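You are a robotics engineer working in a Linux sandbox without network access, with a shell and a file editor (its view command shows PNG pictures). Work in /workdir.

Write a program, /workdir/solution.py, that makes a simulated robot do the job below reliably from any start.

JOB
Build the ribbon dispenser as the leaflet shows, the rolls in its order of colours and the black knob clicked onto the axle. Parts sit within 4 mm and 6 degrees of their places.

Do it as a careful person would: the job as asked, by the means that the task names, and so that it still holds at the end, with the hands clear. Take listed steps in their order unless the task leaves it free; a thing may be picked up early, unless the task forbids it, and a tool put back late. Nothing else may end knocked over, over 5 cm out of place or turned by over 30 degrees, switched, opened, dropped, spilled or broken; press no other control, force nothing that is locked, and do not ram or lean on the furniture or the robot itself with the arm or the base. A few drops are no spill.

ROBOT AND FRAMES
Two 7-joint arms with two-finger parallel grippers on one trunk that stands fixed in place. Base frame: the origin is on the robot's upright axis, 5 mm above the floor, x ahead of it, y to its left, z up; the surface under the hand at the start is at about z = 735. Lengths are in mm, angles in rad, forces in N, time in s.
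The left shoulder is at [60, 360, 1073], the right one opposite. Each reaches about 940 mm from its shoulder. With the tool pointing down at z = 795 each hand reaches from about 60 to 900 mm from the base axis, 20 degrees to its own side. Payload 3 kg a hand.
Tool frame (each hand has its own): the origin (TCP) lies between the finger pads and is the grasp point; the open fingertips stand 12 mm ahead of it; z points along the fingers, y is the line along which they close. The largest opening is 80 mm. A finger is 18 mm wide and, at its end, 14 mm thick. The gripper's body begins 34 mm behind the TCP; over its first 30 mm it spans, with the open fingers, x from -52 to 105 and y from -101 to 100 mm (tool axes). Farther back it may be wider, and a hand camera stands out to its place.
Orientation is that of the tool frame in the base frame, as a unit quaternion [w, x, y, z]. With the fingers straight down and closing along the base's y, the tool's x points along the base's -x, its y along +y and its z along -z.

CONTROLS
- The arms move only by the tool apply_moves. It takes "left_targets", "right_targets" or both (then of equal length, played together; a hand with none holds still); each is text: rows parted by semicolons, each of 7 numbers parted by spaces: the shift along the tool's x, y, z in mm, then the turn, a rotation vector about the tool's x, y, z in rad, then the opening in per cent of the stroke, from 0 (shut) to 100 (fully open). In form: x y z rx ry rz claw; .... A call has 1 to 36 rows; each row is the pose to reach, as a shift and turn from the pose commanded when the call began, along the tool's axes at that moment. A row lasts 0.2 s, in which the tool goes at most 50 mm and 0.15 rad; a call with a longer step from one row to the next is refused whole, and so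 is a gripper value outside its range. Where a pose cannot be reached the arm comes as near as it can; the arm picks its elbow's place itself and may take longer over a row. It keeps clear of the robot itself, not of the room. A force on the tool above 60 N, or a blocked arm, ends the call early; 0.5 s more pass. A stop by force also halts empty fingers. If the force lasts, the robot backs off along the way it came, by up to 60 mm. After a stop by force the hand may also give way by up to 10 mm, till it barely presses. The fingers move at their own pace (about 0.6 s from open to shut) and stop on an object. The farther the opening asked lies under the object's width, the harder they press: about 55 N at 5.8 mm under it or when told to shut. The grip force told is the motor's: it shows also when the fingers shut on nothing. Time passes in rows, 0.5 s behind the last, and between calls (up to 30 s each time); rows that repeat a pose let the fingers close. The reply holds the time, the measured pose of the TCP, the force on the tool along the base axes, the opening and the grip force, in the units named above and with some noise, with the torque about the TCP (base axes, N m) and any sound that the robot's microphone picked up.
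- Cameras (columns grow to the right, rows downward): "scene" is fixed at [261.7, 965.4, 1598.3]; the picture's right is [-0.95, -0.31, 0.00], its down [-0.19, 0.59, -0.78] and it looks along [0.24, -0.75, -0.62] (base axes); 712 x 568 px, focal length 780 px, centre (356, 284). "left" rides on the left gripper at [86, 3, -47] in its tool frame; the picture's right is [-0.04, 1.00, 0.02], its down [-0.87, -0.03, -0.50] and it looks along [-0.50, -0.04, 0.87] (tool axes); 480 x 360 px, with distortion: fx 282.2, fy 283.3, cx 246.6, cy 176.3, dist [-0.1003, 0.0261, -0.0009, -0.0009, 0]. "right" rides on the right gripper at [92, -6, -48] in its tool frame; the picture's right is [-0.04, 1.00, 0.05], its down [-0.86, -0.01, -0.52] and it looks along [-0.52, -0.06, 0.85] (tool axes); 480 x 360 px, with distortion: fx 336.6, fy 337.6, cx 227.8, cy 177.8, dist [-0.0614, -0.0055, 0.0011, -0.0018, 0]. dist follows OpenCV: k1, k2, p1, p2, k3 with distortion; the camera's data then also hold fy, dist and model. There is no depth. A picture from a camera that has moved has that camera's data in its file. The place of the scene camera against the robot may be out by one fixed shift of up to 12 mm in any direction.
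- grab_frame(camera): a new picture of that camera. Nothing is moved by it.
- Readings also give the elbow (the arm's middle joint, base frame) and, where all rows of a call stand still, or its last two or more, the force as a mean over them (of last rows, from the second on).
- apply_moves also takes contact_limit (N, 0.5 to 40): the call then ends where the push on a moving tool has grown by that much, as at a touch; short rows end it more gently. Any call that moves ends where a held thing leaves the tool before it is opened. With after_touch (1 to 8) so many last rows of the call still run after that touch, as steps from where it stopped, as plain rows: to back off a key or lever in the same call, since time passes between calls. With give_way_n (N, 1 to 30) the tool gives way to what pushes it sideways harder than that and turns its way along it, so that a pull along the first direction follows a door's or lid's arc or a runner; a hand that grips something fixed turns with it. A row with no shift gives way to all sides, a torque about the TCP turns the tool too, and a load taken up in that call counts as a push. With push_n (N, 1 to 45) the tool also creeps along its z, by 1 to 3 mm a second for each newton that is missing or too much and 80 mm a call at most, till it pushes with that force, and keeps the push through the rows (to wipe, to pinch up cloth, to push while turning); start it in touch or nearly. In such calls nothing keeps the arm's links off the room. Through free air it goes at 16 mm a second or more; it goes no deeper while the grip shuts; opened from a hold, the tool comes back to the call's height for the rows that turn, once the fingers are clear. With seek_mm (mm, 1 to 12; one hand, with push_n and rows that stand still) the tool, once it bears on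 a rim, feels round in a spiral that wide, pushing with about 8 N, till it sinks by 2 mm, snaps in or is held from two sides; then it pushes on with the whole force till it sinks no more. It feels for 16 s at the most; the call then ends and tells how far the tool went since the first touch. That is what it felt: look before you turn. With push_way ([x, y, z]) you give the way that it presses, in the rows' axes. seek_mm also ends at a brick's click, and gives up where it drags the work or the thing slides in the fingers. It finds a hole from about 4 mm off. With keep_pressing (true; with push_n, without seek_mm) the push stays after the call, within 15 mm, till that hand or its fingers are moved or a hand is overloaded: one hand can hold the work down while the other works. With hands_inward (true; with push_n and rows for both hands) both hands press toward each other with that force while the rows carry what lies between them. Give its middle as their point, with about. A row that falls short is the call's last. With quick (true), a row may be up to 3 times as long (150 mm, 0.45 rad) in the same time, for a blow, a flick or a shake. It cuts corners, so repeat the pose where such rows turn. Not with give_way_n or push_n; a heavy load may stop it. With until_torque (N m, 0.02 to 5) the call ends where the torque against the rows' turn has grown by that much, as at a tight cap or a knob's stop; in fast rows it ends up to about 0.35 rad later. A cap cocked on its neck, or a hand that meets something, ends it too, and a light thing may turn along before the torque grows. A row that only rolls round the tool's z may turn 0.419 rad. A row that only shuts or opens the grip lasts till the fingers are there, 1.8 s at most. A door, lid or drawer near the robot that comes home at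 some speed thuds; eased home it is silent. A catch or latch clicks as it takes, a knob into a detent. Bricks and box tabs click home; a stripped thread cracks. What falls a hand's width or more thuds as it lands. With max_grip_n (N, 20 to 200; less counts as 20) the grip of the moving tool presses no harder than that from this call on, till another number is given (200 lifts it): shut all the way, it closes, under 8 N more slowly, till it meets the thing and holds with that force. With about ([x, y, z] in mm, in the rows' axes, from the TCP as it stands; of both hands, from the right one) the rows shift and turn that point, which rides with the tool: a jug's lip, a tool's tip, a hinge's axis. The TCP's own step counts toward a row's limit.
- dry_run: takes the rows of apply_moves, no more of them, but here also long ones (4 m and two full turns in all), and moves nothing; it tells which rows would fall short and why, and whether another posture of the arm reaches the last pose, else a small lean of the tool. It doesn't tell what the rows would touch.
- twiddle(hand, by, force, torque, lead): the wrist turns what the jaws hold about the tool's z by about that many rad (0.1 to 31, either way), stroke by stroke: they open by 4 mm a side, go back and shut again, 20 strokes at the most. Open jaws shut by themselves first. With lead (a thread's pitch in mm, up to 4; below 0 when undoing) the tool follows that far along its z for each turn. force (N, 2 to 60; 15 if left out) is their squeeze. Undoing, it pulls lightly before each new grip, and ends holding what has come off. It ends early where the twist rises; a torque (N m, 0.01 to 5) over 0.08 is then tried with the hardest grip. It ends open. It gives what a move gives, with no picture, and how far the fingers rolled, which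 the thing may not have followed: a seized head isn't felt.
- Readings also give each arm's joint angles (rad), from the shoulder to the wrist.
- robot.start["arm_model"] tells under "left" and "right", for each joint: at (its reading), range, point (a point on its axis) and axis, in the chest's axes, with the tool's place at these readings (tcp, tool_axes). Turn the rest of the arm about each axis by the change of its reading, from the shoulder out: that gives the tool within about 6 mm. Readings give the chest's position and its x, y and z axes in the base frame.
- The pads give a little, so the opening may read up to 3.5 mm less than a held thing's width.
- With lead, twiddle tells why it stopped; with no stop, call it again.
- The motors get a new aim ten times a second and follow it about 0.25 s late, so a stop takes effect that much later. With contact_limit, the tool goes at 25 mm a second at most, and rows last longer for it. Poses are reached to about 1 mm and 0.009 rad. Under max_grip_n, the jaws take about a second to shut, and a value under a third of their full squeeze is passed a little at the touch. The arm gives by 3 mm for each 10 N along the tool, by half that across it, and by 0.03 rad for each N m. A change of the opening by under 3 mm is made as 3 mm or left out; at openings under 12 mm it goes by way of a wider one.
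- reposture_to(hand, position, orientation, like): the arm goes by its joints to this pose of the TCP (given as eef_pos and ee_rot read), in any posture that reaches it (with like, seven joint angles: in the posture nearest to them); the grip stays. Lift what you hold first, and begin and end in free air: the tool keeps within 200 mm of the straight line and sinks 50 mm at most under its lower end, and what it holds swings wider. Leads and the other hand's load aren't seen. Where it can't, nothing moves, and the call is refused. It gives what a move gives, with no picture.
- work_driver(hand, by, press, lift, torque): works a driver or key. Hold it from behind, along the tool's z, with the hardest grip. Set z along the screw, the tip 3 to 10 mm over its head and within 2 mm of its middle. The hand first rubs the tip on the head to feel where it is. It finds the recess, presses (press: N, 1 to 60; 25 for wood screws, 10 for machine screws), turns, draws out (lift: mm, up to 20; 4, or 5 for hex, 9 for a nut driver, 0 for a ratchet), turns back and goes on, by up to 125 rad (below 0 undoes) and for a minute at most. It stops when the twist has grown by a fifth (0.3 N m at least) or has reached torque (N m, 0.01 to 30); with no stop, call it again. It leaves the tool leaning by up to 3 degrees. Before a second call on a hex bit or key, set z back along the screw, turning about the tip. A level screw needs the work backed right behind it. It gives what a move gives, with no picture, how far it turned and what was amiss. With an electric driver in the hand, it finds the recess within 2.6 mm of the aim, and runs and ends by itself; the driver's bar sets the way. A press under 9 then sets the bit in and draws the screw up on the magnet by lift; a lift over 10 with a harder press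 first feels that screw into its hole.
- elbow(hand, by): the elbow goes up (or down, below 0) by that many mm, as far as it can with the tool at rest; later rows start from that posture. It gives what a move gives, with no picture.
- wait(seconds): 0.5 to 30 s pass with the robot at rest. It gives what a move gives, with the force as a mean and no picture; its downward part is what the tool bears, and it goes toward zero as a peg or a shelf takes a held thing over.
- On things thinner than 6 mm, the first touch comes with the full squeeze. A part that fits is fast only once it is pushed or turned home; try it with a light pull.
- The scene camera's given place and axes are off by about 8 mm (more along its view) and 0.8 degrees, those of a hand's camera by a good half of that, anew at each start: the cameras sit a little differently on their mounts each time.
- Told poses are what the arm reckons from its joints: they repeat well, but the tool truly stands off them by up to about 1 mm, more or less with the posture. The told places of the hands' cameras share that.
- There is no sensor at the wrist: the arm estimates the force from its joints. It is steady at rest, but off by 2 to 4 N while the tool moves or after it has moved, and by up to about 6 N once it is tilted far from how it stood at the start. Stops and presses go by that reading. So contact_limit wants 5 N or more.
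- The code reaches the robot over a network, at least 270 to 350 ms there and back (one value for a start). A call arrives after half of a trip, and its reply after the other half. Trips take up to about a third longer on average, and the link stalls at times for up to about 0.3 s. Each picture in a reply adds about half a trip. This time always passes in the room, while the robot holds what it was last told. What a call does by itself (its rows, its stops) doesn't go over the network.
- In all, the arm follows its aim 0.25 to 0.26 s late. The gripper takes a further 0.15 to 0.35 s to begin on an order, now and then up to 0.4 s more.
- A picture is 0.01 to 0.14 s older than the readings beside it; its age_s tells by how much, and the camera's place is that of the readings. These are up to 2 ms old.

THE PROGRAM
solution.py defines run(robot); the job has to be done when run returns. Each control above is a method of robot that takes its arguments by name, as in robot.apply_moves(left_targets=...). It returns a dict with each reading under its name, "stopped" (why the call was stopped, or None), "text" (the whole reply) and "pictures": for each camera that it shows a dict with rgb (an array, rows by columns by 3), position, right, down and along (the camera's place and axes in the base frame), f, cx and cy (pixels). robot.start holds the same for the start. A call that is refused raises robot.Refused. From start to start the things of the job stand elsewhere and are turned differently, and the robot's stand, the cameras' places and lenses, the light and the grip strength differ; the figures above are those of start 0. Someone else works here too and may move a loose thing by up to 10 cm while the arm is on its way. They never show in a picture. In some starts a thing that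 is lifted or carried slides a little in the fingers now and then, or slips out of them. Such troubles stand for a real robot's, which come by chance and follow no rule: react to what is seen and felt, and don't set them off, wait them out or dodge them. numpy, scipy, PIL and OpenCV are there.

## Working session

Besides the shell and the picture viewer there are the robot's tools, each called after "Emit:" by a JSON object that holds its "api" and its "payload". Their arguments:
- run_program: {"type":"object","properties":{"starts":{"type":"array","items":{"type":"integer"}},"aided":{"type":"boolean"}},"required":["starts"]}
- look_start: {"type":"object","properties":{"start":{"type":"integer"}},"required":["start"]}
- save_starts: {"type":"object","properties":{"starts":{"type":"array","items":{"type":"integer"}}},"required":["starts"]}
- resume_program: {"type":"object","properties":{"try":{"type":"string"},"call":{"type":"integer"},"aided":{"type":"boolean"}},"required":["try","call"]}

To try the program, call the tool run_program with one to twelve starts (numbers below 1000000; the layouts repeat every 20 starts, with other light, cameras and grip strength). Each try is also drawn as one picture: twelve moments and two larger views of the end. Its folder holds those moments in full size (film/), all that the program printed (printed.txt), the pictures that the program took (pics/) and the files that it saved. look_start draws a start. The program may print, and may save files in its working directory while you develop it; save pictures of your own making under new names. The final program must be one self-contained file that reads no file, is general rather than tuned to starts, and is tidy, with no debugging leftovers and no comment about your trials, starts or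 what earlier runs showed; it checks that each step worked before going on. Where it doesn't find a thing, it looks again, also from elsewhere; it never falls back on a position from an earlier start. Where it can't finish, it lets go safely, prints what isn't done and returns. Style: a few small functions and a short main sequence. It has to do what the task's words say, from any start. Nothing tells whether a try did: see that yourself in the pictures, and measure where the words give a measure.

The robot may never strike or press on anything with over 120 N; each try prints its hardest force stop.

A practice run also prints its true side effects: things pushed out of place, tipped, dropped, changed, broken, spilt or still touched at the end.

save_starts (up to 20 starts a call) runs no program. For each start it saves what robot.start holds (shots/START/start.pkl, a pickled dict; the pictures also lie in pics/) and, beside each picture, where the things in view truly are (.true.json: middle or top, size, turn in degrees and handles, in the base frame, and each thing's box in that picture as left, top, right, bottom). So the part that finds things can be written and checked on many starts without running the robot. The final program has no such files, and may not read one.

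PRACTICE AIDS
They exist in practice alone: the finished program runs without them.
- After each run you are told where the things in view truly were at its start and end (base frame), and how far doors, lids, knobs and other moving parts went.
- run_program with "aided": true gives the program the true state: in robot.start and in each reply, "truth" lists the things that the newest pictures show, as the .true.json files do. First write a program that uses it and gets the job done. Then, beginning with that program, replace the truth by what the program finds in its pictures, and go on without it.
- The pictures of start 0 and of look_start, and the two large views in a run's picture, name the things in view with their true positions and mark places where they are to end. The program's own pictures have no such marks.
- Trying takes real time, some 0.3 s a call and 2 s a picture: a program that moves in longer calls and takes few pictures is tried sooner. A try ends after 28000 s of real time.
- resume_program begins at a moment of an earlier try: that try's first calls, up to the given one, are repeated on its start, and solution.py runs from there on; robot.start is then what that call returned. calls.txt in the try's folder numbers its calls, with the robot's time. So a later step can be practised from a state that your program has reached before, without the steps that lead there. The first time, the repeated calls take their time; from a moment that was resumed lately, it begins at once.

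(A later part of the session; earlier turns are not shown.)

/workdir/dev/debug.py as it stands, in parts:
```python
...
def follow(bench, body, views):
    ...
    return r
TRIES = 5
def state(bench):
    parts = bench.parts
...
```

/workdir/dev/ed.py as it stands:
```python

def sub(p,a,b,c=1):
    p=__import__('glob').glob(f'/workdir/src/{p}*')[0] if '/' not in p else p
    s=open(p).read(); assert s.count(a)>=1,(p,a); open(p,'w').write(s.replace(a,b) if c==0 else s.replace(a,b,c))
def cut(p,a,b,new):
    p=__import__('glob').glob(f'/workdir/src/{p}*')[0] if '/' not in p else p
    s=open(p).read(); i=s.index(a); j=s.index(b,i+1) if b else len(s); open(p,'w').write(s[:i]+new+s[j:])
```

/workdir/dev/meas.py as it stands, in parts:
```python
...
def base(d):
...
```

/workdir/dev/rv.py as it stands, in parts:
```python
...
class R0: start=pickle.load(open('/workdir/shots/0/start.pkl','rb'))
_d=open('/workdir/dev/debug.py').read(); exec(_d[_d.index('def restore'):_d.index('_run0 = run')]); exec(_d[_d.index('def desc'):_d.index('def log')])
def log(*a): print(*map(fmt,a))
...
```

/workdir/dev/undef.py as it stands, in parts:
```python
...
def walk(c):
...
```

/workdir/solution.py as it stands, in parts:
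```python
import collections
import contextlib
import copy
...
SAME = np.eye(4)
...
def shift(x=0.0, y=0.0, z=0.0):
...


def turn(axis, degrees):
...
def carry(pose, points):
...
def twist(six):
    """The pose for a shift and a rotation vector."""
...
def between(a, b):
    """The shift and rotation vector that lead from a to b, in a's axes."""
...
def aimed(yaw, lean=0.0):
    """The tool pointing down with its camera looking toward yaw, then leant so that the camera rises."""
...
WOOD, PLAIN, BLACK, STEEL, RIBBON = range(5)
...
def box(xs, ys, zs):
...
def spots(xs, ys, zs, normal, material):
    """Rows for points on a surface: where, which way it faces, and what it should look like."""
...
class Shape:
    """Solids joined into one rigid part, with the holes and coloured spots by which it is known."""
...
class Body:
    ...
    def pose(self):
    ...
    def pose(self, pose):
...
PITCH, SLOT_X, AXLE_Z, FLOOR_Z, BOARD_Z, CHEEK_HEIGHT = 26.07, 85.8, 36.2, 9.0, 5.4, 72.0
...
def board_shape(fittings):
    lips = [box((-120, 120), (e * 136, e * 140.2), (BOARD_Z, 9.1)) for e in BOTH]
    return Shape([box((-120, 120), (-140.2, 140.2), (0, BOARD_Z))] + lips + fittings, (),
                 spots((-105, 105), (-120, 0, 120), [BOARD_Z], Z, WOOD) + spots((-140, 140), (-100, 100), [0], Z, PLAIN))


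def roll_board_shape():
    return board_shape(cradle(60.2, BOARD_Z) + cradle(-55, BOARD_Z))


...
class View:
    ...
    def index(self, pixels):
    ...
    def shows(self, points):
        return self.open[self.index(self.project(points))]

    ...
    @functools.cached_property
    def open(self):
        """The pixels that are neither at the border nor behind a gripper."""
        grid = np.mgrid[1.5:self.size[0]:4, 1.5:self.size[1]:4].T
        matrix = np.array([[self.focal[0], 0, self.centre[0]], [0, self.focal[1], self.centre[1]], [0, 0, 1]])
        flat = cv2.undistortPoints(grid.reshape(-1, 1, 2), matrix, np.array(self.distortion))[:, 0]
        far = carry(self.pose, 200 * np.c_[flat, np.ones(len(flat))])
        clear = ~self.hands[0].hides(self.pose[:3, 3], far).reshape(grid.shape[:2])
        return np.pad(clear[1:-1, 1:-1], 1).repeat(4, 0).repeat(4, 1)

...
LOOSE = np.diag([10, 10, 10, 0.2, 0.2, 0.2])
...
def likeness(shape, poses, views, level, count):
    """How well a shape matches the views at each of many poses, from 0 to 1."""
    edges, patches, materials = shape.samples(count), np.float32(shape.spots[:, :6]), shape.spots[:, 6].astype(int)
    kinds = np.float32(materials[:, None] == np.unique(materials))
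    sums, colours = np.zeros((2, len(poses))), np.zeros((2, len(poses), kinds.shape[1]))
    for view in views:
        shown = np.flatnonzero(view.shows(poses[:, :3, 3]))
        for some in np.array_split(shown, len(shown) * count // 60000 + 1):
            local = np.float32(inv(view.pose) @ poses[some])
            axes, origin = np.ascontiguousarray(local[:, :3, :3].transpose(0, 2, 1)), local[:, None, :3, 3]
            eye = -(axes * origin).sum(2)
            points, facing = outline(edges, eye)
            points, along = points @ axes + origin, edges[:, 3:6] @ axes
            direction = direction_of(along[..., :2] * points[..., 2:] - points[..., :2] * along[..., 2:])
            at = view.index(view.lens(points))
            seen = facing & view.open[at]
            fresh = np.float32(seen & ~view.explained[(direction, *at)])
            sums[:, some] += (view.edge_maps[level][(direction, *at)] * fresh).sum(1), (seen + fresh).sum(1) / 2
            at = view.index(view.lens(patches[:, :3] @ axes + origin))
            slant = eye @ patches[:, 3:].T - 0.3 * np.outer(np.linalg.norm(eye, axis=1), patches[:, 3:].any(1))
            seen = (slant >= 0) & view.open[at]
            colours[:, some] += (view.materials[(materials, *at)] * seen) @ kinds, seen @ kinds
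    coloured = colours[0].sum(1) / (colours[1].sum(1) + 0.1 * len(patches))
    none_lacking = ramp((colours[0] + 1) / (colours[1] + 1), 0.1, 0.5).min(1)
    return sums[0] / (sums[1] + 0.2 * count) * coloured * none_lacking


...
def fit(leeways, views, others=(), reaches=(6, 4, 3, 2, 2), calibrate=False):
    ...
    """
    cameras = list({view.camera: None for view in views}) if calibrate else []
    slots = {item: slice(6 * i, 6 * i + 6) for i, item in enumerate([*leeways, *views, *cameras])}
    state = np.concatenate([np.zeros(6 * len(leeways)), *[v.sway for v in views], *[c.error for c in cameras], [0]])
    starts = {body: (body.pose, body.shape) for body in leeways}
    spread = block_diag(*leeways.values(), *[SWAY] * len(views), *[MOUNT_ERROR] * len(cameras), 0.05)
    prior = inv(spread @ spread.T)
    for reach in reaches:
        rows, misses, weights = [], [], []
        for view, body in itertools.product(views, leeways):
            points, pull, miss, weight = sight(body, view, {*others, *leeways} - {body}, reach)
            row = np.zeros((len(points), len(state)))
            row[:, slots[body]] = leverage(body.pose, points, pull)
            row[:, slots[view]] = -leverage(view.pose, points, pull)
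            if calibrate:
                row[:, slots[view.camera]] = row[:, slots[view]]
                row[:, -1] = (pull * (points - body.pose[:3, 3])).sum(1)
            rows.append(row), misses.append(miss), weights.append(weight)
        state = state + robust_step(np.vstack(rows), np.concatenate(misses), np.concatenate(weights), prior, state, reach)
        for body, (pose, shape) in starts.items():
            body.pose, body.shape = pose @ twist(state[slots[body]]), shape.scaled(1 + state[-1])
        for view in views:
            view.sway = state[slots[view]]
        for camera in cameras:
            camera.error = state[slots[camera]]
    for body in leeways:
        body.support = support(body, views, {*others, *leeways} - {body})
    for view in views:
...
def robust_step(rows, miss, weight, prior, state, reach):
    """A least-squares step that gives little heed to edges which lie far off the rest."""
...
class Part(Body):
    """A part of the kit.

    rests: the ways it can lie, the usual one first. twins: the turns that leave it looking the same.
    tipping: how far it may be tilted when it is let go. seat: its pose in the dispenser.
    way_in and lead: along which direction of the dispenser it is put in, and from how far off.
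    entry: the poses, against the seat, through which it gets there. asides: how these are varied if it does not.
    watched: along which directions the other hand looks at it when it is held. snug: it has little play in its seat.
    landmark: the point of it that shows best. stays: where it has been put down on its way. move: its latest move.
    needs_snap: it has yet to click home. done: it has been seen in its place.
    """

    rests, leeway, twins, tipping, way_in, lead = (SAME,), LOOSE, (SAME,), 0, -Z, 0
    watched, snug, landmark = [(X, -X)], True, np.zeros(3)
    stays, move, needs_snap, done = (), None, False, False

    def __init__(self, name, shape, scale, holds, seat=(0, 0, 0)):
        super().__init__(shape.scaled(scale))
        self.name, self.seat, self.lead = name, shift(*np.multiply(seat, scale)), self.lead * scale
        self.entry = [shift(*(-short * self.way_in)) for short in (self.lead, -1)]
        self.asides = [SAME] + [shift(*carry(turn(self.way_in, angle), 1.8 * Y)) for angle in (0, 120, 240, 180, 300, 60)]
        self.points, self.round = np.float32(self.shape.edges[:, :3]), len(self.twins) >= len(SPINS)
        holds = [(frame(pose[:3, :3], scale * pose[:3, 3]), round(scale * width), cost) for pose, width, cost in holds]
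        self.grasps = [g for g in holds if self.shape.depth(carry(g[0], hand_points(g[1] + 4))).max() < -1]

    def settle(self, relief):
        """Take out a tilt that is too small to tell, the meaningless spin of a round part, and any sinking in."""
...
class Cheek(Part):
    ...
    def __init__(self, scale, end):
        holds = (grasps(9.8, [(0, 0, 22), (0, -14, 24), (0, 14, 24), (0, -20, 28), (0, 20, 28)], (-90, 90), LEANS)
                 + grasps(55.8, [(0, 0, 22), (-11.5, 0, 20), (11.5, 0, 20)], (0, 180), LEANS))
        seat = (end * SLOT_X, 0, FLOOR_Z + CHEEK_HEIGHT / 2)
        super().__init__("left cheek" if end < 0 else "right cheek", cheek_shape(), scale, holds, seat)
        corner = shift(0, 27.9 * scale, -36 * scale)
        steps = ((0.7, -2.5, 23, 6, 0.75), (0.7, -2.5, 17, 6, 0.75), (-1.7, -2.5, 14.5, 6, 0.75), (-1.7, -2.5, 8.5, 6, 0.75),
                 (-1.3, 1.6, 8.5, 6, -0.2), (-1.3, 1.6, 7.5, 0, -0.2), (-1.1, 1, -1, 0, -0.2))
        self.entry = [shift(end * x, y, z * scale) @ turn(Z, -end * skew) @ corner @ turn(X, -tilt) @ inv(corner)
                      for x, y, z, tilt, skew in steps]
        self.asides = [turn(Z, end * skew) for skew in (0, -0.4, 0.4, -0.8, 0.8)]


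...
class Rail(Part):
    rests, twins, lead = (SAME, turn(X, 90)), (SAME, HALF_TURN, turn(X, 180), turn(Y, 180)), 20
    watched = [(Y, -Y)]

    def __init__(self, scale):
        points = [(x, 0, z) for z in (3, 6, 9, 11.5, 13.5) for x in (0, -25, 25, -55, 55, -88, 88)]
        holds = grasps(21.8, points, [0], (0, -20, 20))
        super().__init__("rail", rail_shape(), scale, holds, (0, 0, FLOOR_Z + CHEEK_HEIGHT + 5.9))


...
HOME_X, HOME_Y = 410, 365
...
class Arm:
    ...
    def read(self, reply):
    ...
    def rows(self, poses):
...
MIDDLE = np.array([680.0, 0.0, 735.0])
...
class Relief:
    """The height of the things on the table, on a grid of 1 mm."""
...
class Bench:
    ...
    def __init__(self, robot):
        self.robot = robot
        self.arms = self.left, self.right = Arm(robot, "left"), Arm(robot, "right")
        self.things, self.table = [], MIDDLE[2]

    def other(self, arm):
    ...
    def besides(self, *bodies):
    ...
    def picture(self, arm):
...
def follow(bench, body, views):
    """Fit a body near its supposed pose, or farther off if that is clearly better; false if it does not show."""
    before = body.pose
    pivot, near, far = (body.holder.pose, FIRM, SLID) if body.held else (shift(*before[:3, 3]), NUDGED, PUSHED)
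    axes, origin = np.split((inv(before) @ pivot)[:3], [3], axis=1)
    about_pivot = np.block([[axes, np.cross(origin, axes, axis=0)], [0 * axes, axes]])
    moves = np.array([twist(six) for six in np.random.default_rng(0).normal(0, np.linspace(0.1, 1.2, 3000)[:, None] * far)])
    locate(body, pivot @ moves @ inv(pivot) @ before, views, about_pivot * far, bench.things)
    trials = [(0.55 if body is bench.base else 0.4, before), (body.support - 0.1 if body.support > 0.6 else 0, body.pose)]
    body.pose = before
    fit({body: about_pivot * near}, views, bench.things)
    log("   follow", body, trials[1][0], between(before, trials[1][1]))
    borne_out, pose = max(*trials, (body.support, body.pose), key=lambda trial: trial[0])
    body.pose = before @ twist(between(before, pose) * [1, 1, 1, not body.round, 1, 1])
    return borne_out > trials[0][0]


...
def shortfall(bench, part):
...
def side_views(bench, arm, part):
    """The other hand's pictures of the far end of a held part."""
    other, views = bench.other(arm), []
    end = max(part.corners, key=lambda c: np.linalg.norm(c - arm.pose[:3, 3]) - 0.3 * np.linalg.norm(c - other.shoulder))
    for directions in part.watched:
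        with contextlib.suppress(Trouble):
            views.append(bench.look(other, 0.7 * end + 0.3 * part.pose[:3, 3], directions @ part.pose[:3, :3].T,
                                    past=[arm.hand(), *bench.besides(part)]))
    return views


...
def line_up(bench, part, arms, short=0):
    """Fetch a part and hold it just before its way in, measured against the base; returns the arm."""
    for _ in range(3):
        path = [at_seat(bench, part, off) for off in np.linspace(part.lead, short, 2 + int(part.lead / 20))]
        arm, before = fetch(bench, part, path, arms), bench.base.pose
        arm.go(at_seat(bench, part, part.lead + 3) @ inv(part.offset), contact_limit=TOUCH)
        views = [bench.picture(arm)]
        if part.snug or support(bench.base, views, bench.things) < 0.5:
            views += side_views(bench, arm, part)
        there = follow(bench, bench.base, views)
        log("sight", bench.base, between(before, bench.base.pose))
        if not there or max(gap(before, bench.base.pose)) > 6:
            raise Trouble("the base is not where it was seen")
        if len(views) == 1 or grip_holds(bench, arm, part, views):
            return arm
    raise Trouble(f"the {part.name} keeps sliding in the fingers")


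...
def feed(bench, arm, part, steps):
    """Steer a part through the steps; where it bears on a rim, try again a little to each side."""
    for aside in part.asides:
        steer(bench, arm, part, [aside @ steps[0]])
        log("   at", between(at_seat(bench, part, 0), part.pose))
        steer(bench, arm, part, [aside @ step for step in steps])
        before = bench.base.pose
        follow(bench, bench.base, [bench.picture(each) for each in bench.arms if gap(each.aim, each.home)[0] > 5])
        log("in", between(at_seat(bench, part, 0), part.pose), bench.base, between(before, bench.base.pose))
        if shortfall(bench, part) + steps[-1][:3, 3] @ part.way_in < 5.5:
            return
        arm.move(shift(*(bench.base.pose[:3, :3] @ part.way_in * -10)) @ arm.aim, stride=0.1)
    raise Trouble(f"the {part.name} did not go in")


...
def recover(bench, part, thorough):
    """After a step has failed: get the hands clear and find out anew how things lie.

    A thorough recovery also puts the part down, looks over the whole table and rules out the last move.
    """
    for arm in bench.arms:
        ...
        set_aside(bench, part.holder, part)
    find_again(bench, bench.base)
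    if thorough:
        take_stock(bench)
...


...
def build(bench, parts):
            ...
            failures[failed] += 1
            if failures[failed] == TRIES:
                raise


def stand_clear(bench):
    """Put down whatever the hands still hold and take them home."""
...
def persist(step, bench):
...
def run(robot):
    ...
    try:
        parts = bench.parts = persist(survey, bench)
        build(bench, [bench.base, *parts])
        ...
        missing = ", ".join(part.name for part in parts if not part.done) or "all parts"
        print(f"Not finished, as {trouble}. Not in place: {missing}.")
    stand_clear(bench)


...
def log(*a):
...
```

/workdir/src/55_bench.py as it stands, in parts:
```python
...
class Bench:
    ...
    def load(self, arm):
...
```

```bash
cd /workdir; cp -r src /tmp/src_026; python3 - <<'EOF'
exec(open('/workdir/dev/ed.py').read())
sub('10','import collections\n','''"""Builds the ribbon dispenser.

The hand cameras' pictures are matched with edge models of the kit to find the parts, and the leaflet
tells the order of colours. The base is stood within reach of both hands; then cheeks, rolls, axle,
knob and rail are put in by sight and touch, and each is looked at in its place before the next.
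"""

import collections
''')
sub('35','''            rows.append(row), misses.append(miss), weights.append(weight)
        state = state + robust_step(np.vstack(rows), np.concatenate(misses), np.concatenate(weights), prior, state, reach)
''','''            sightings.append((row, miss, weight))
        state = state + robust_step(*map(np.concatenate, zip(*sightings)), prior, state, reach)
''')
sub('35','rows, misses, weights = [], [], []','sightings = []')
cut('40','''    rests: the ways it can lie''','''    def __init__(self, name, shape, scale''','''    rests: the ways it can lie, the usual one first
    twins: the turns that leave it looking the same
    landmark: the point of it that shows best
    tipping: how far it may be tilted when it is let go
    seat: its pose in the dispenser
    way_in, lead: along which direction of the dispenser it is put in, and from how far off
    entry, asides: the poses, against the seat, through which it gets there, and how they are varied if it does not
    caught: so near the end of its way it is past every rim
    snug: it has little play in its seat
    watched: along which directions the other hand looks at it when it is held
    """

    rests, leeway, twins, landmark, tipping = (SAME,), LOOSE, (SAME,), np.zeros(3), 0
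    way_in, lead, caught, snug, watched, needs_snap = -Z, 0, 5.5, True, [(X, -X)], False

''')
sub('40','''        self.asides = [SAME] + [shift(*carry(turn(self.way_in, angle), 1.8 * Y)) for angle in (0, 120, 240, 180, 300, 60)]
''','''        self.asides = [SAME] + [shift(*carry(turn(self.way_in, 60 * k), 1.8 * Y)) for k in (0, 2, 4, 3, 5, 1)]
        self.width, self.stays, self.move, self.done = 0, (), None, False
''')
sub('40','''        steps = ((0.7, -2.5, 23, 6, 0.75), (0.7, -2.5, 17, 6, 0.75), (-1.7, -2.5, 14.5, 6, 0.75), (-1.7, -2.5, 8.5, 6, 0.75),
                 (-1.3, 1.6, 8.5, 6, -0.2), (-1.3, 1.6, 7.5, 0, -0.2), (-1.1, 1, -1, 0, -0.2))
''','''        steps = ((0.7, -2.5, 23, 6, 0.75), (0.7, -2.5, 17, 6, 0.75),
                 (-1.7, -2.5, 14.5, 6, 0.75), (-1.7, -2.5, 8.5, 6, 0.75),
                 (-1.3, 1.6, 8.5, 6, -0.2), (-1.3, 1.6, 7.5, 0, -0.2), (-1.1, 1, -1, 0, -0.2))
''')
sub('40','''    watched = [(Y, -Y)]

    def __init__(self, scale):
        points = [(x, 0, z)''','''    watched, caught = [(Y, -Y)], 8

    def __init__(self, scale):
        points = [(x, 0, z)''')
sub('90','''        before = bench.base.pose
        follow(bench, bench.base, [bench.picture(each)''','''        follow(bench, bench.base, [bench.picture(each)''')
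sub('90',''', bench.base, between(before, bench.base.pose))
        if shortfall(bench, part) + steps[-1][:3, 3] @ part.way_in < 5.5:''',''', bench.base)
        if shortfall(bench, part) + steps[-1][:3, 3] @ part.way_in < part.caught:''')
sub('55','''        self.things, self.table = [], MIDDLE[2]
''','''        self.things, self.table, self.scale = [], MIDDLE[2], 1.0
        self.base, self.leaflet, self.boards = None, None, []
''')
sub('90','parts = bench.parts = persist(survey, bench)','parts = persist(survey, bench)')
sub('90','''Not in place: {missing}.")
    stand_clear(bench)''','''Not in place: {missing}.")
    finally:
        stand_clear(bench)''')
sub('90','''            if failures[failed] == TRIES:
                raise
''','''            if failures[failed] == TRIES:
                raise
            print(f"Trying again, as {trouble}.")
''')
sub('/workdir/dev/debug.py','TRIES = 5\n','''_survey = survey
def survey(bench):
    bench.parts = _survey(bench); return bench.parts
''')
EOF
cat > dev/final.sh <<'EOF'
#!/bin/bash
cd /workdir; cat src/*.py | grep -vE '^\s*(log|checkpoint)\(' | python3 -c "import sys; print(sys.stdin.read().rstrip())" > solution.py; python3 dev/undef.py; wc -l solution.py; awk 'length>120{print FILENAME": "FNR": "length": "$0}' solution.py
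EOF
chmod +x dev/final.sh; dev/final.sh; cat dev/undef.py; python3 -m pyflakes --version; python3 -m pycodestyle --version
```

```text
1906 lines
1906 solution.py
solution.py: 269: 121:                  spots((-105, 105), (-120, 0, 120), [BOARD_Z], Z, WOOD) + spots((-140, 140), (-100, 100), [0], Z, PLAIN))
solution.py: 1086: 122:                 wait = shift(self.boards[self.arms.index(arm)].pose[0, 3], HOME_Y * arm.sign, self.table + 190) @ aimed(0)
solution.py: 1099: 122:         """Take a picture of a point: as nearly as can be along one of the directions, past some bodies, unlike others."""
solution.py: 1152: 121:     ground, before = Relief([] if isinstance(body, Base) else bench.besides(body), bench.table + min(heights)), body.pose
solution.py: 1301: 124:     moves = np.array([twist(six) for six in np.random.default_rng(0).normal(0, np.linspace(0.1, 1.2, 3000)[:, None] * far)])
solution.py: 1303: 122:     trials = [(0.55 if body is bench.base else 0.4, before), (body.support - 0.1 if body.support > 0.6 else 0, body.pose)]
solution.py: 1590: 121:     end = max(part.corners, key=lambda c: np.linalg.norm(c - arm.pose[:3, 3]) - 0.3 * np.linalg.norm(c - other.shoulder))
import sys,dis,builtins,types
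src=open('/workdir/solution.py').read(); g={}; code=compile(src,'solution.py','exec'); exec(code,g)
def walk(c):
    for i in dis.get_instructions(c):
        if i.opname=='LOAD_GLOBAL' and i.argval not in g and not hasattr(builtins,i.argval): print('UNDEFINED',i.argval,'in',c.co_name)
    for k in c.co_consts:
        if isinstance(k,types.CodeType): walk(k)
walk(code); print(src.count('\n'),'lines')
python3.13: No module named pyflakes
python3.13: No module named pycodestyle
```

```bash
cd /workdir; python3 - <<'EOF'
exec(open('/workdir/dev/ed.py').read())
cut('25','''    return Shape([box((-120, 120), (-140.2''','''

def roll_board_shape''','''    top = spots((-105, 105), (-120, 0, 120), [BOARD_Z], Z, WOOD)
    return Shape([box((-120, 120), (-140.2, 140.2), (0, BOARD_Z))] + lips + fittings, (),
                 top + spots((-140, 140), (-100, 100), [0], Z, PLAIN))
''')
sub('55','''                wait = shift(self.boards[self.arms.index(arm)].pose[0, 3], HOME_Y * arm.sign, self.table + 190) @ aimed(0)
''','''                board = self.boards[self.arms.index(arm)]
                wait = shift(board.pose[0, 3], HOME_Y * arm.sign, self.table + 190) @ aimed(0)
''')
sub('55','Take a picture of a point: as nearly as can be along one of the directions, past some bodies, unlike others.','Take a picture of a point, about along one of the directions, past some bodies, unlike other directions.')
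sub('60','''    ground, before = Relief([] if isinstance(body, Base) else bench.besides(body), bench.table + min(heights)), body.pose
    seeds = np.array(rests)[random.integers(len(rests), size=count)]
''','''    ground = Relief([] if isinstance(body, Base) else bench.besides(body), bench.table + min(heights))
    before, seeds = body.pose, np.array(rests)[random.integers(len(rests), size=count)]
''')
sub('65','''    moves = np.array([twist(six) for six in np.random.default_rng(0).normal(0, np.linspace(0.1, 1.2, 3000)[:, None] * far)])
''','''    spread = np.linspace(0.1, 1.2, 3000)[:, None] * far
    moves = np.array([twist(six) for six in np.random.default_rng(0).normal(0, spread)])
''')
sub('65','''    trials = [(0.55 if body is bench.base else 0.4, before), (body.support - 0.1 if body.support > 0.6 else 0, body.pose)]
''','''    least = 0.55 if body is bench.base else 0.4
    trials = [(least, before), (body.support - 0.1 if body.support > 0.6 else 0, body.pose)]
''')
sub('65','return borne_out > trials[0][0]','return borne_out > least')
sub('80','''    other, views = bench.other(arm), []
    end = max(part.corners, key=lambda c: np.linalg.norm(c - arm.pose[:3, 3]) - 0.3 * np.linalg.norm(c - other.shoulder))
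''','''    other, grip, views = bench.other(arm), arm.pose[:3, 3], []
    end = max(part.corners, key=lambda c: np.linalg.norm(c - grip) - 0.3 * np.linalg.norm(c - other.shoulder))
''')
EOF
dev/final.sh; python3 - <<'EOF'
import ast,re,collections
src=open('/workdir/solution.py').read(); t=ast.parse(src)
words=collections.Counter(re.findall(r'[A-Za-z_]\w*',src))
for n in ast.walk(t):
    if isinstance(n,(ast.FunctionDef,ast.ClassDef)) and words[n.name]<2: print('unused',n.name)
    if isinstance(n,ast.FunctionDef):
        st={x.id for x in ast.walk(n) if isinstance(x,ast.Name) and isinstance(x.ctx,ast.Store)}|{a.arg for a in n.args.args}
        ld={x.id for x in ast.walk(n) if isinstance(x,ast.Name) and isinstance(x.ctx,ast.Load)}
        if st-ld-{'_','self'}: print(n.name,'unused locals',st-ld-{'_','self'})
        if n.end_lineno-n.lineno>24: print('long',n.name,n.end_lineno-n.lineno)
for n in t.body:
    if isinstance(n,ast.Assign):
        for x in ast.walk(n.targets[0]):
            if isinstance(x,ast.Name) and words[x.id]<2: print('unused const',x.id)
print([w for w in ('truth','open(','pickle','imwrite','log(') if w in src])
EOF
grep -n "log(" solution.py; grep -n "#" solution.py | cut -c1-140
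```

```text
1910 lines
1910 solution.py
long fit 34
long plan 27
['open(', 'log(']
367:        tint = np.ptp(np.log(pixels / (1 if guess is None else guess)), axis=1)
21:# ---------------------------------------------------------------- poses (4 x 4, mm)
79:# ---------------------------------------------------------------- shapes
237:# ---------------------------------------------------------------- the kit, in mm at its nominal size
238:# In the dispenser's frame x runs along the axle toward its head, the lettered front is at -y.
342:# ---------------------------------------------------------------- pictures
501:# ---------------------------------------------------------------- fitting shapes to pictures
503:# A leeway's columns are the shifts and turns, in a body's own axes, by which it may be off.
674:# ---------------------------------------------------------------- parts and how they can be held
817:# ---------------------------------------------------------------- arms
964:# ---------------------------------------------------------------- moving about over the table
1132:# ---------------------------------------------------------------- finding things
1290:# ---------------------------------------------------------------- keeping track of parts
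1292:# By how much a body may have moved: lying, along the room's axes; held, along the tool's.
1395:# ---------------------------------------------------------------- choosing grasps and places
1545:# ---------------------------------------------------------------- handling parts
1606:    if isinstance(part, Knob):  # the fingers hide too much of it
1686:# ---------------------------------------------------------------- the leaflet's steps
```

```bash
cd /workdir; sed -i 's/def open(self)/def usable(self)/; s/view\.open\[/view.usable[/g; s/self\.open\[/self.usable[/g' src/*.py; grep -l "\.open\[" dev/*.py | xargs -r sed -i 's/\.open\[/.usable[/g'; grep -n "\.open\b" src/*.py; dev/final.sh; cp solution.py /tmp/final_027.py
```

```text
1910 lines
1910 solution.py
```

Emit:
{"api": "run_program", "payload": {"starts": [100,103,106,108,109,119]}}

```text
start 100: the program ran to its end; ended at 1648 s after 842 calls; force stops 0; side effects: none; picture: runs/027_start100/film.png
truly, at the start (base frame, mm): ribbon dispenser base middle [602.0, 1.0, 749.0], turned -5.0 degrees; ribbon roll middle [639.0, 200.0, 763.0], turned 11.0 degrees; ribbon roll middle [540.0, 291.0, 765.0], turned -144.0 degrees; ribbon roll middle [537.0, 340.0, 765.0], turned -148.0 degrees; ribbon roll middle [543.0, 243.0, 765.0], turned -144.0 degrees; ribbon roll middle [645.0, 322.0, 765.0], turned -144.0 degrees; ribbon roll middle [648.0, 274.0, 765.0], turned -148.0 degrees; wooden cheek middle [665.0, -319.0, 779.0], turned 74.0 degrees; wooden cheek middle [645.0, -390.0, 779.0], turned 74.0 degrees; steel axle middle [557.0, -339.0, 752.0], turned 164.0 degrees; wooden rail middle [445.0, -380.0, 749.0], turned -106.0 degrees; black end knob middle [584.0, -369.0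, 748.0], turned -49.0 degrees; parts board middle [592.0, 283.0, 747.0], turned -86.0 degrees; parts board middle [576.0, -342.0, 744.0], turned -106.0 degrees; leaflet middle [935.0, 36.0, 867.0], turned -90.0 degrees
truly, at the end (base frame, mm): ribbon dispenser base middle [583.0, -10.0, 749.0], turned -91.0 degrees; ribbon roll middle [591.0, 50.0, 769.0], turned -1.0 degrees; ribbon roll middle [591.0, 27.0, 769.0], turned -1.0 degrees; ribbon roll middle [591.0, 2.0, 769.0], turned -1.0 degrees; ribbon roll middle [591.0, -23.0, 769.0], turned -1.0 degrees; ribbon roll middle [590.0, -46.0, 769.0], turned -1.0 degrees; ribbon roll middle [590.0, -71.0, 769.0], turned 179.0 degrees; wooden cheek middle [592.0, 70.0, 782.0], turned -91.0 degrees; wooden cheek middle [590.0, -89.0, 782.0], turned 89.0 degrees; steel axle middle [591.0, -11.0, 768.0], turned 179.0 degrees; wooden rail middle [591.0, -9.0, 816.0], turned -91.0 degrees; black end knob middle [592.0, 84.0, 768.0], turned -1.0 degrees; parts board middle [576.0, -342.0, 744.0], turned -106.0 degrees; parts board middle [593.0, 283.0, 747.0], turned -86.0 degrees
Trying again, as the base has slipped in the fingers.
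Trying again, as the right arm did not get to its aim.
Trying again, as the right arm did not get to its aim.
The ribbon dispenser is built.

start 103: the program ran to its end; ended at 1637 s after 781 calls; force stops 0; side effects: none; picture: runs/027_start103/film.png
truly, at the start (base frame, mm): ribbon dispenser base middle [608.0, 47.0, 746.0], turned -18.0 degrees; ribbon roll middle [714.0, 210.0, 764.0], turned 168.0 degrees; ribbon roll middle [605.0, 301.0, 765.0], turned 131.0 degrees; ribbon roll middle [611.0, 355.0, 764.0], turned 174.0 degrees; ribbon roll middle [725.0, 316.0, 764.0], turned 174.0 degrees; ribbon roll middle [720.0, 263.0, 764.0], turned 174.0 degrees; ribbon roll middle [599.0, 249.0, 764.0], turned 174.0 degrees; wooden cheek middle [765.0, -224.0, 779.0], turned 86.0 degrees; wooden cheek middle [758.0, -306.0, 779.0], turned 86.0 degrees; steel axle middle [655.0, -283.0, 745.0], turned 9.0 degrees; wooden rail middle [547.0, -284.0, 750.0], turned 107.0 degrees; black end knob middle [767.0, -377.0, 745.0], turned 12.0 degrees; parts board middle [674.0, -268.0, 741.0], turned -94.0 degrees; parts board middle [660.0, 283.0, 744.0], turned -96.0 degrees; leaflet middle [980.0, -113.0, 863.0], turned -86.0 degrees
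truly, at the end (base frame, mm): ribbon dispenser base middle [607.0, 7.0, 746.0], turned -130.0 degrees; ribbon roll middle [656.0, 52.0, 768.0], turned -40.0 degrees; ribbon roll middle [639.0, 32.0, 768.0], turned 140.0 degrees; ribbon roll middle [623.0, 12.0, 768.0], turned -40.0 degrees; ribbon roll middle [605.0, -9.0, 768.0], turned -40.0 degrees; ribbon roll middle [588.0, -29.0, 768.0], turned -40.0 degrees; ribbon roll middle [571.0, -49.0, 768.0], turned -40.0 degrees; wooden cheek middle [670.0, 69.0, 783.0], turned 50.0 degrees; wooden cheek middle [557.0, -65.0, 783.0], turned 50.0 degrees; steel axle middle [613.0, 1.0, 767.0], turned 140.0 degrees; wooden rail middle [614.0, 3.0, 821.0], turned 50.0 degrees; parts board middle [661.0, 282.0, 744.0], turned -96.0 degrees
Trying again, as the fingers did not close on the knob.
The ribbon dispenser is built.

start 106: the program ran to its end; ended at 1489 s after 721 calls; force stops 0; side effects: none; picture: runs/027_start106/film.png
truly, at the start (base frame, mm): ribbon dispenser base middle [537.0, -13.0, 751.0], turned 9.0 degrees; ribbon roll middle [673.0, 305.0, 768.0], turned 160.0 degrees; ribbon roll middle [565.0, 277.0, 768.0], turned -143.0 degrees; ribbon roll middle [564.0, 326.0, 768.0], turned 157.0 degrees; ribbon roll middle [675.0, 256.0, 768.0], turned 142.0 degrees; ribbon roll middle [672.0, 354.0, 768.0], turned -179.0 degrees; ribbon roll middle [562.0, 375.0, 768.0], turned 159.0 degrees; wooden cheek middle [673.0, -210.0, 781.0], turned 90.0 degrees; wooden cheek middle [673.0, -285.0, 781.0], turned 89.0 degrees; steel axle middle [544.0, -263.0, 749.0], turned 169.0 degrees; wooden rail middle [474.0, -358.0, 752.0], turned 72.0 degrees; black end knob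 middle [674.0, -425.0, 744.0], turned -69.0 degrees; parts board middle [593.0, -256.0, 746.0], turned -91.0 degrees; parts board middle [616.0, 315.0, 749.0], turned -88.0 degrees
truly, at the end (base frame, mm): ribbon dispenser base middle [596.0, 4.0, 751.0], turned -90.0 degrees; ribbon roll middle [603.0, 65.0, 771.0], turned 0.0 degrees; ribbon roll middle [603.0, 41.0, 771.0], turned 0.0 degrees; ribbon roll middle [603.0, 16.0, 771.0], turned -180.0 degrees; ribbon roll middle [603.0, -8.0, 771.0], turned 0.0 degrees; ribbon roll middle [604.0, -32.0, 771.0], turned 0.0 degrees; ribbon roll middle [604.0, -57.0, 771.0], turned 0.0 degrees; wooden cheek middle [603.0, 85.0, 785.0], turned 90.0 degrees; wooden cheek middle [604.0, -77.0, 785.0], turned 90.0 degrees; steel axle middle [604.0, 2.0, 770.0], turned -180.0 degrees; wooden rail middle [604.0, 4.0, 820.0], turned 90.0 degrees; black end knob middle [604.0, 99.0, 770.0], turned -180.0 degrees; parts board middle [617.0, 316.0, 749.0], turned -88.0 degrees; parts board middle [594.0, -256.0, 746.0], turned -90.0 degrees
The ribbon dispenser is built.

start 108: the program ran to its end; ended at 1465 s after 712 calls; force stops 1, the hardest at 60 N; side effects: none; picture: runs/027_start108/film.png
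truly, at the start (base frame, mm): ribbon dispenser base middle [658.0, 66.0, 762.0], turned -150.0 degrees; ribbon roll middle [694.0, 290.0, 779.0], turned -35.0 degrees; ribbon roll middle [600.0, 385.0, 779.0], turned -16.0 degrees; ribbon roll middle [684.0, 241.0, 779.0], turned 109.0 degrees; ribbon roll middle [590.0, 336.0, 779.0], turned -16.0 degrees; ribbon roll middle [581.0, 287.0, 779.0], turned -18.0 degrees; ribbon roll middle [704.0, 339.0, 779.0], turned 171.0 degrees; wooden cheek middle [750.0, -119.0, 793.0], turned 103.0 degrees; wooden cheek middle [775.0, -170.0, 793.0], turned 106.0 degrees; steel axle middle [681.0, -188.0, 760.0], turned 39.0 degrees; wooden rail middle [547.0, -265.0, 760.0], turned 90.0 degrees; black end knob middle [625.0, -223.0, 761.0], turned 167.0 degrees; parts board middle [640.0, 314.0, 760.0], turned -101.0 degrees; parts board middle [681.0, -184.0, 757.0], turned -77.0 degrees
truly, at the end (base frame, mm): ribbon dispenser base middle [614.0, 52.0, 762.0], turned -75.0 degrees; ribbon roll middle [606.0, 114.0, 783.0], turned -166.0 degrees; ribbon roll middle [612.0, 89.0, 783.0], turned -165.0 degrees; ribbon roll middle [619.0, 65.0, 783.0], turned -166.0 degrees; ribbon roll middle [625.0, 41.0, 783.0], turned 15.0 degrees; ribbon roll middle [631.0, 18.0, 783.0], turned 15.0 degrees; ribbon roll middle [637.0, -7.0, 783.0], turned -165.0 degrees; wooden cheek middle [642.0, -25.0, 797.0], turned 105.0 degrees; wooden cheek middle [601.0, 134.0, 797.0], turned 105.0 degrees; steel axle middle [621.0, 53.0, 782.0], turned -165.0 degrees; wooden rail middle [621.0, 54.0, 832.0], turned 104.0 degrees; black end knob middle [596.0, 147.0, 782.0], turned -165.0 degrees; parts board middle [639.0, 314.0, 760.0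], turned -101.0 degrees
The ribbon dispenser is built.

start 109: the program ran to its end; ended at 1540 s after 763 calls; force stops 0; side effects: none; picture: runs/027_start109/film.png
truly, at the start (base frame, mm): ribbon dispenser base middle [727.0, -8.0, 746.0], turned 129.0 degrees; ribbon roll middle [626.0, 275.0, 764.0], turned -1.0 degrees; ribbon roll middle [627.0, 327.0, 764.0], turned -1.0 degrees; ribbon roll middle [624.0, 223.0, 764.0], turned -1.0 degrees; ribbon roll middle [742.0, 298.0, 764.0], turned -1.0 degrees; ribbon roll middle [740.0, 246.0, 764.0], turned -1.0 degrees; ribbon roll middle [739.0, 194.0, 764.0], turned -1.0 degrees; wooden cheek middle [784.0, -239.0, 779.0], turned 77.0 degrees; wooden cheek middle [765.0, -317.0, 779.0], turned 77.0 degrees; steel axle middle [667.0, -246.0, 750.0], turned -23.0 degrees; wooden rail middle [542.0, -284.0, 747.0], turned -73.0 degrees; black end knob middle [701.0, -374.0, 746.0], turned -96.0 degrees; parts board middle [689.0, -268.0, 741.0], turned -103.0 degrees; parts board middle [681.0, 260.0, 744.0], turned -91.0 degrees; folded blue t-shirt middle [714.0, 679.0, 762.0], turned -94.0 degrees
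truly, at the end (base frame, mm): ribbon dispenser base middle [609.0, 2.0, 746.0], turned -91.0 degrees; ribbon roll middle [618.0, 67.0, 768.0], turned 179.0 degrees; ribbon roll middle [618.0, 41.0, 768.0], turned -1.0 degrees; ribbon roll middle [617.0, 14.0, 768.0], turned -1.0 degrees; ribbon roll middle [617.0, -11.0, 768.0], turned -1.0 degrees; ribbon roll middle [617.0, -37.0, 768.0], turned 179.0 degrees; ribbon roll middle [616.0, -64.0, 768.0], turned -1.0 degrees; wooden cheek middle [616.0, -83.0, 783.0], turned 89.0 degrees; wooden cheek middle [619.0, 87.0, 783.0], turned 89.0 degrees; steel axle middle [618.0, -1.0, 767.0], turned 179.0 degrees; wooden rail middle [618.0, 2.0, 820.0], turned -91.0 degrees; black end knob middle [619.0, 102.0, 767.0], turned 179.0 degrees
Trying again, as the left arm did not get to its aim.
Trying again, as the right arm did not get to its aim.
The ribbon dispenser is built.

start 119: the program ran to its end; ended at 1674 s after 860 calls; force stops 0; side effects: none; picture: runs/027_start119/film.png
truly, at the start (base frame, mm): ribbon dispenser base middle [756.0, 185.0, 760.0], turned -131.0 degrees; ribbon roll middle [796.0, 427.0, 777.0], turned -18.0 degrees; ribbon roll middle [686.0, 498.0, 777.0], turned -5.0 degrees; ribbon roll middle [798.0, 378.0, 777.0], turned -83.0 degrees; ribbon roll middle [687.0, 449.0, 777.0], turned 75.0 degrees; ribbon roll middle [795.0, 476.0, 777.0], turned 67.0 degrees; ribbon roll middle [688.0, 400.0, 777.0], turned 1.0 degrees; wooden cheek middle [892.0, -114.0, 791.0], turned 100.0 degrees; wooden cheek middle [899.0, -166.0, 791.0], turned 106.0 degrees; steel axle middle [789.0, -155.0, 762.0], turned -21.0 degrees; wooden rail middle [712.0,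 -177.0, 763.0], turned -113.0 degrees; black end knob middle [934.0, -210.0, 759.0], turned 44.0 degrees; parts board middle [814.0, -161.0, 755.0], turned -74.0 degrees; parts board middle [739.0, 438.0, 758.0], turned -89.0 degrees; leaflet middle [1080.0, 87.0, 878.0], turned -83.0 degrees
truly, at the end (base frame, mm): ribbon dispenser base middle [687.0, 64.0, 760.0], turned -85.0 degrees; ribbon roll middle [689.0, 126.0, 781.0], turned 5.0 degrees; ribbon roll middle [691.0, 101.0, 780.0], turned 5.0 degrees; ribbon roll middle [693.0, 77.0, 781.0], turned 5.0 degrees; ribbon roll middle [695.0, 52.0, 781.0], turned 5.0 degrees; ribbon roll middle [697.0, 29.0, 781.0], turned 5.0 degrees; ribbon roll middle [700.0, 3.0, 781.0], turned -175.0 degrees; wooden cheek middle [702.0, -15.0, 794.0], turned 95.0 degrees; wooden cheek middle [687.0, 145.0, 794.0], turned 95.0 degrees; steel axle middle [695.0, 63.0, 780.0], turned -175.0 degrees; wooden rail middle [694.0, 65.0, 829.0], turned 95.0 degrees; black end knob middle [687.0, 159.0, 780.0], turned -175.0 degrees
Trying again, as the rail is not home.
The ribbon dispenser is built.
```

```bash
cd /workdir; ls runs/027_start108; ls runs/027_start108/film; head -c 600 runs/027_start108/calls.txt; echo; for s in 100 103 106 108 109 119; do echo "== $s"; grep -nE "60 N|leant|thud|left the tool|snap|out of reach|refused|blocked" runs/027_start$s/calls.txt | cut -c1-220 | head -12; done
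```

```text
calls.txt
film
film.png
pics
printed.txt
solution.py
00_0s.png
01_33s.png
02_86s.png
03_149s.png
04_242s.png
05_341s.png
06_536s.png
07_736s.png
08_911s.png
09_1066s.png
10_1316s.png
11_1465s.png
1 1.8 s apply_moves
2 3.6 s reposture_to
3 6.0 s apply_moves
4 7.9 s reposture_to
5 9.0 s apply_moves
6 9.4 s grab_frame
7 11.6 s apply_moves
8 12.0 s grab_frame
9 14.4 s apply_moves
10 14.8 s grab_frame
11 16.9 s apply_moves
12 17.3 s grab_frame
13 19.3 s apply_moves
14 19.7 s grab_frame
15 22.3 s apply_moves
16 24.3 s reposture_to
17 25.4 s apply_moves
18 25.9 s grab_frame
19 28.0 s apply_moves
20 28.4 s grab_frame
21 30.8 s apply_moves
22 31.3 s grab_frame
23 33.4 s apply_moves
24 33.8 s grab_frame
25 35.9 s apply_moves
26 36.3 s grab_frame
27 39.1 s apply_moves
28 40.9 s reposture_to
29 50
== 100
== 103
== 106
== 108
== 109
== 119
```

View /workdir/runs/027_start103/film.png

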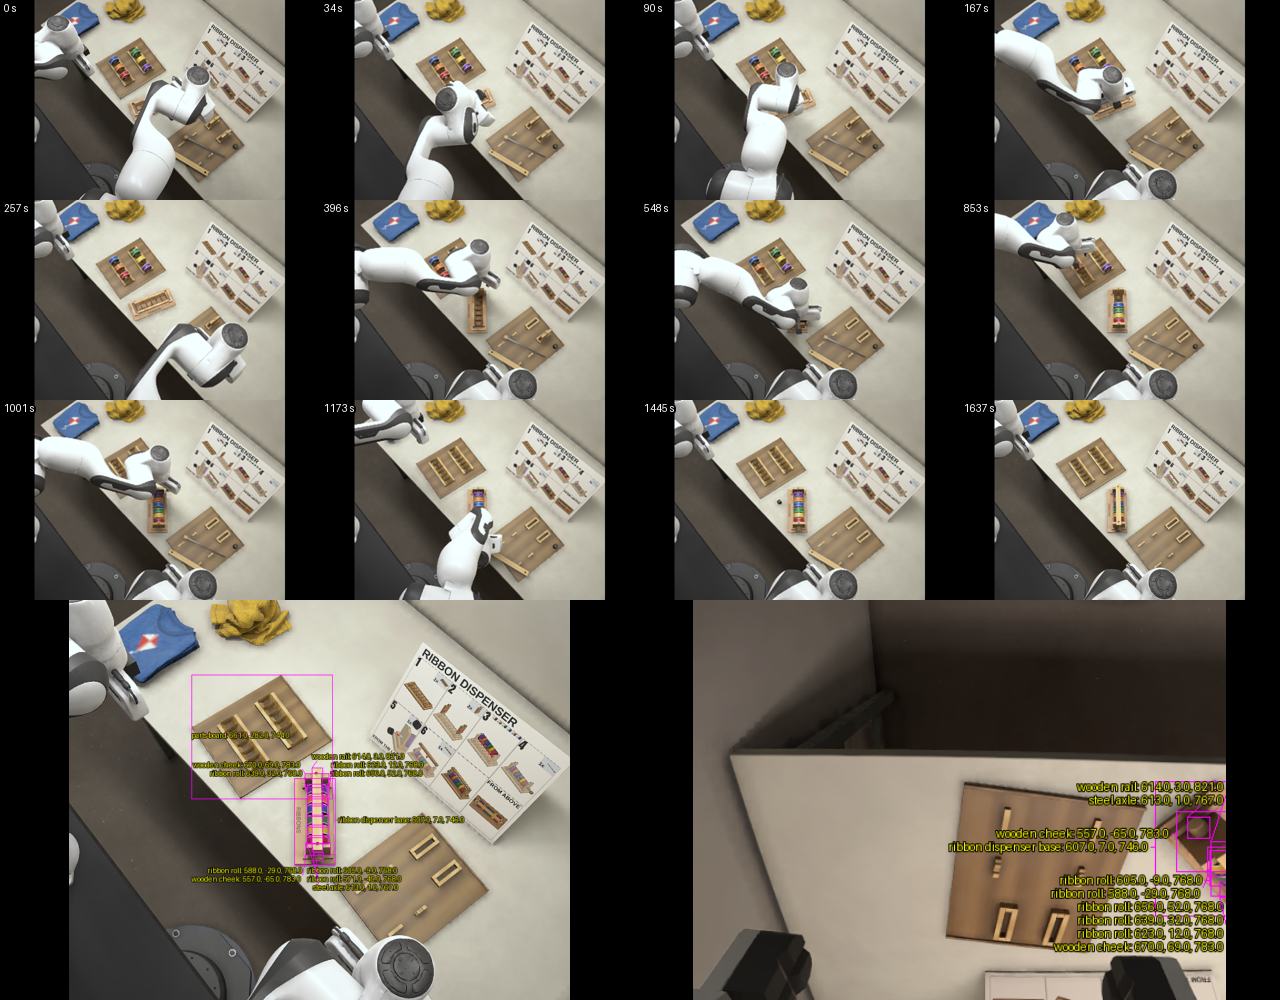

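```bash
cd /workdir; ls runs/027_start103/pics | tail -5; cat runs/027_start103/pics/$(ls runs/027_start103/pics | grep json | tail -1) | head -c 500; echo; cat > dev/sheet.py <<'EOF'
import sys,glob,json,cv2,numpy as np
rows=[]
for d in sys.argv[2:]:
    fs=sorted(f for f in glob.glob(d+'/pics/*.png') if 'scene' not in f)
    js=[json.load(open(f[:-4]+'.json')) for f in fs]
    leaf=[f for f,j in zip(fs[20:45],js[20:45]) if j['along'][0]>0.75 and j['along'][2]>-0.62 and j['position'][0]>560]
    def up(f):
        im=cv2.imread(f); j=json.load(open(f[:-4]+'.json'))
        return im[::-1,::-1].copy() if j['down'][2]>0 else im
    ims=[cv2.resize(up(leaf[-1])[60:300,110:430],(480,360),interpolation=cv2.INTER_CUBIC),up(fs[-2]),up(fs[-1])]
    row=np.hstack(ims); cv2.putText(row,d.split('start')[-1],(5,25),0,0.9,(0,0,255),2); rows.append(row)
cv2.imwrite(sys.argv[1],np.vstack(rows))
EOF
python3 dev/sheet.py /tmp/s1.png runs/027_start10{0,3,6}; python3 dev/sheet.py /tmp/s2.png runs/027_start1{08,09,19}
```

```text
825_right.png
832_left.json
832_left.png
835_left.json
835_left.png
{"position": [541.7, 0.5, 982.8], "right": [0.0159, 0.9998, 0.0111], "down": [0.8615, -0.0193, 0.5075], "along": [0.5076, 0.0015, -0.8616], "f": 273.2, "cx": 241.7, "cy": 179.0, "fy": 274.2, "dist": [-0.116, 0.0226, 0.0, -0.0011, 0], "model": "radial", "age_s": 0.043}
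```

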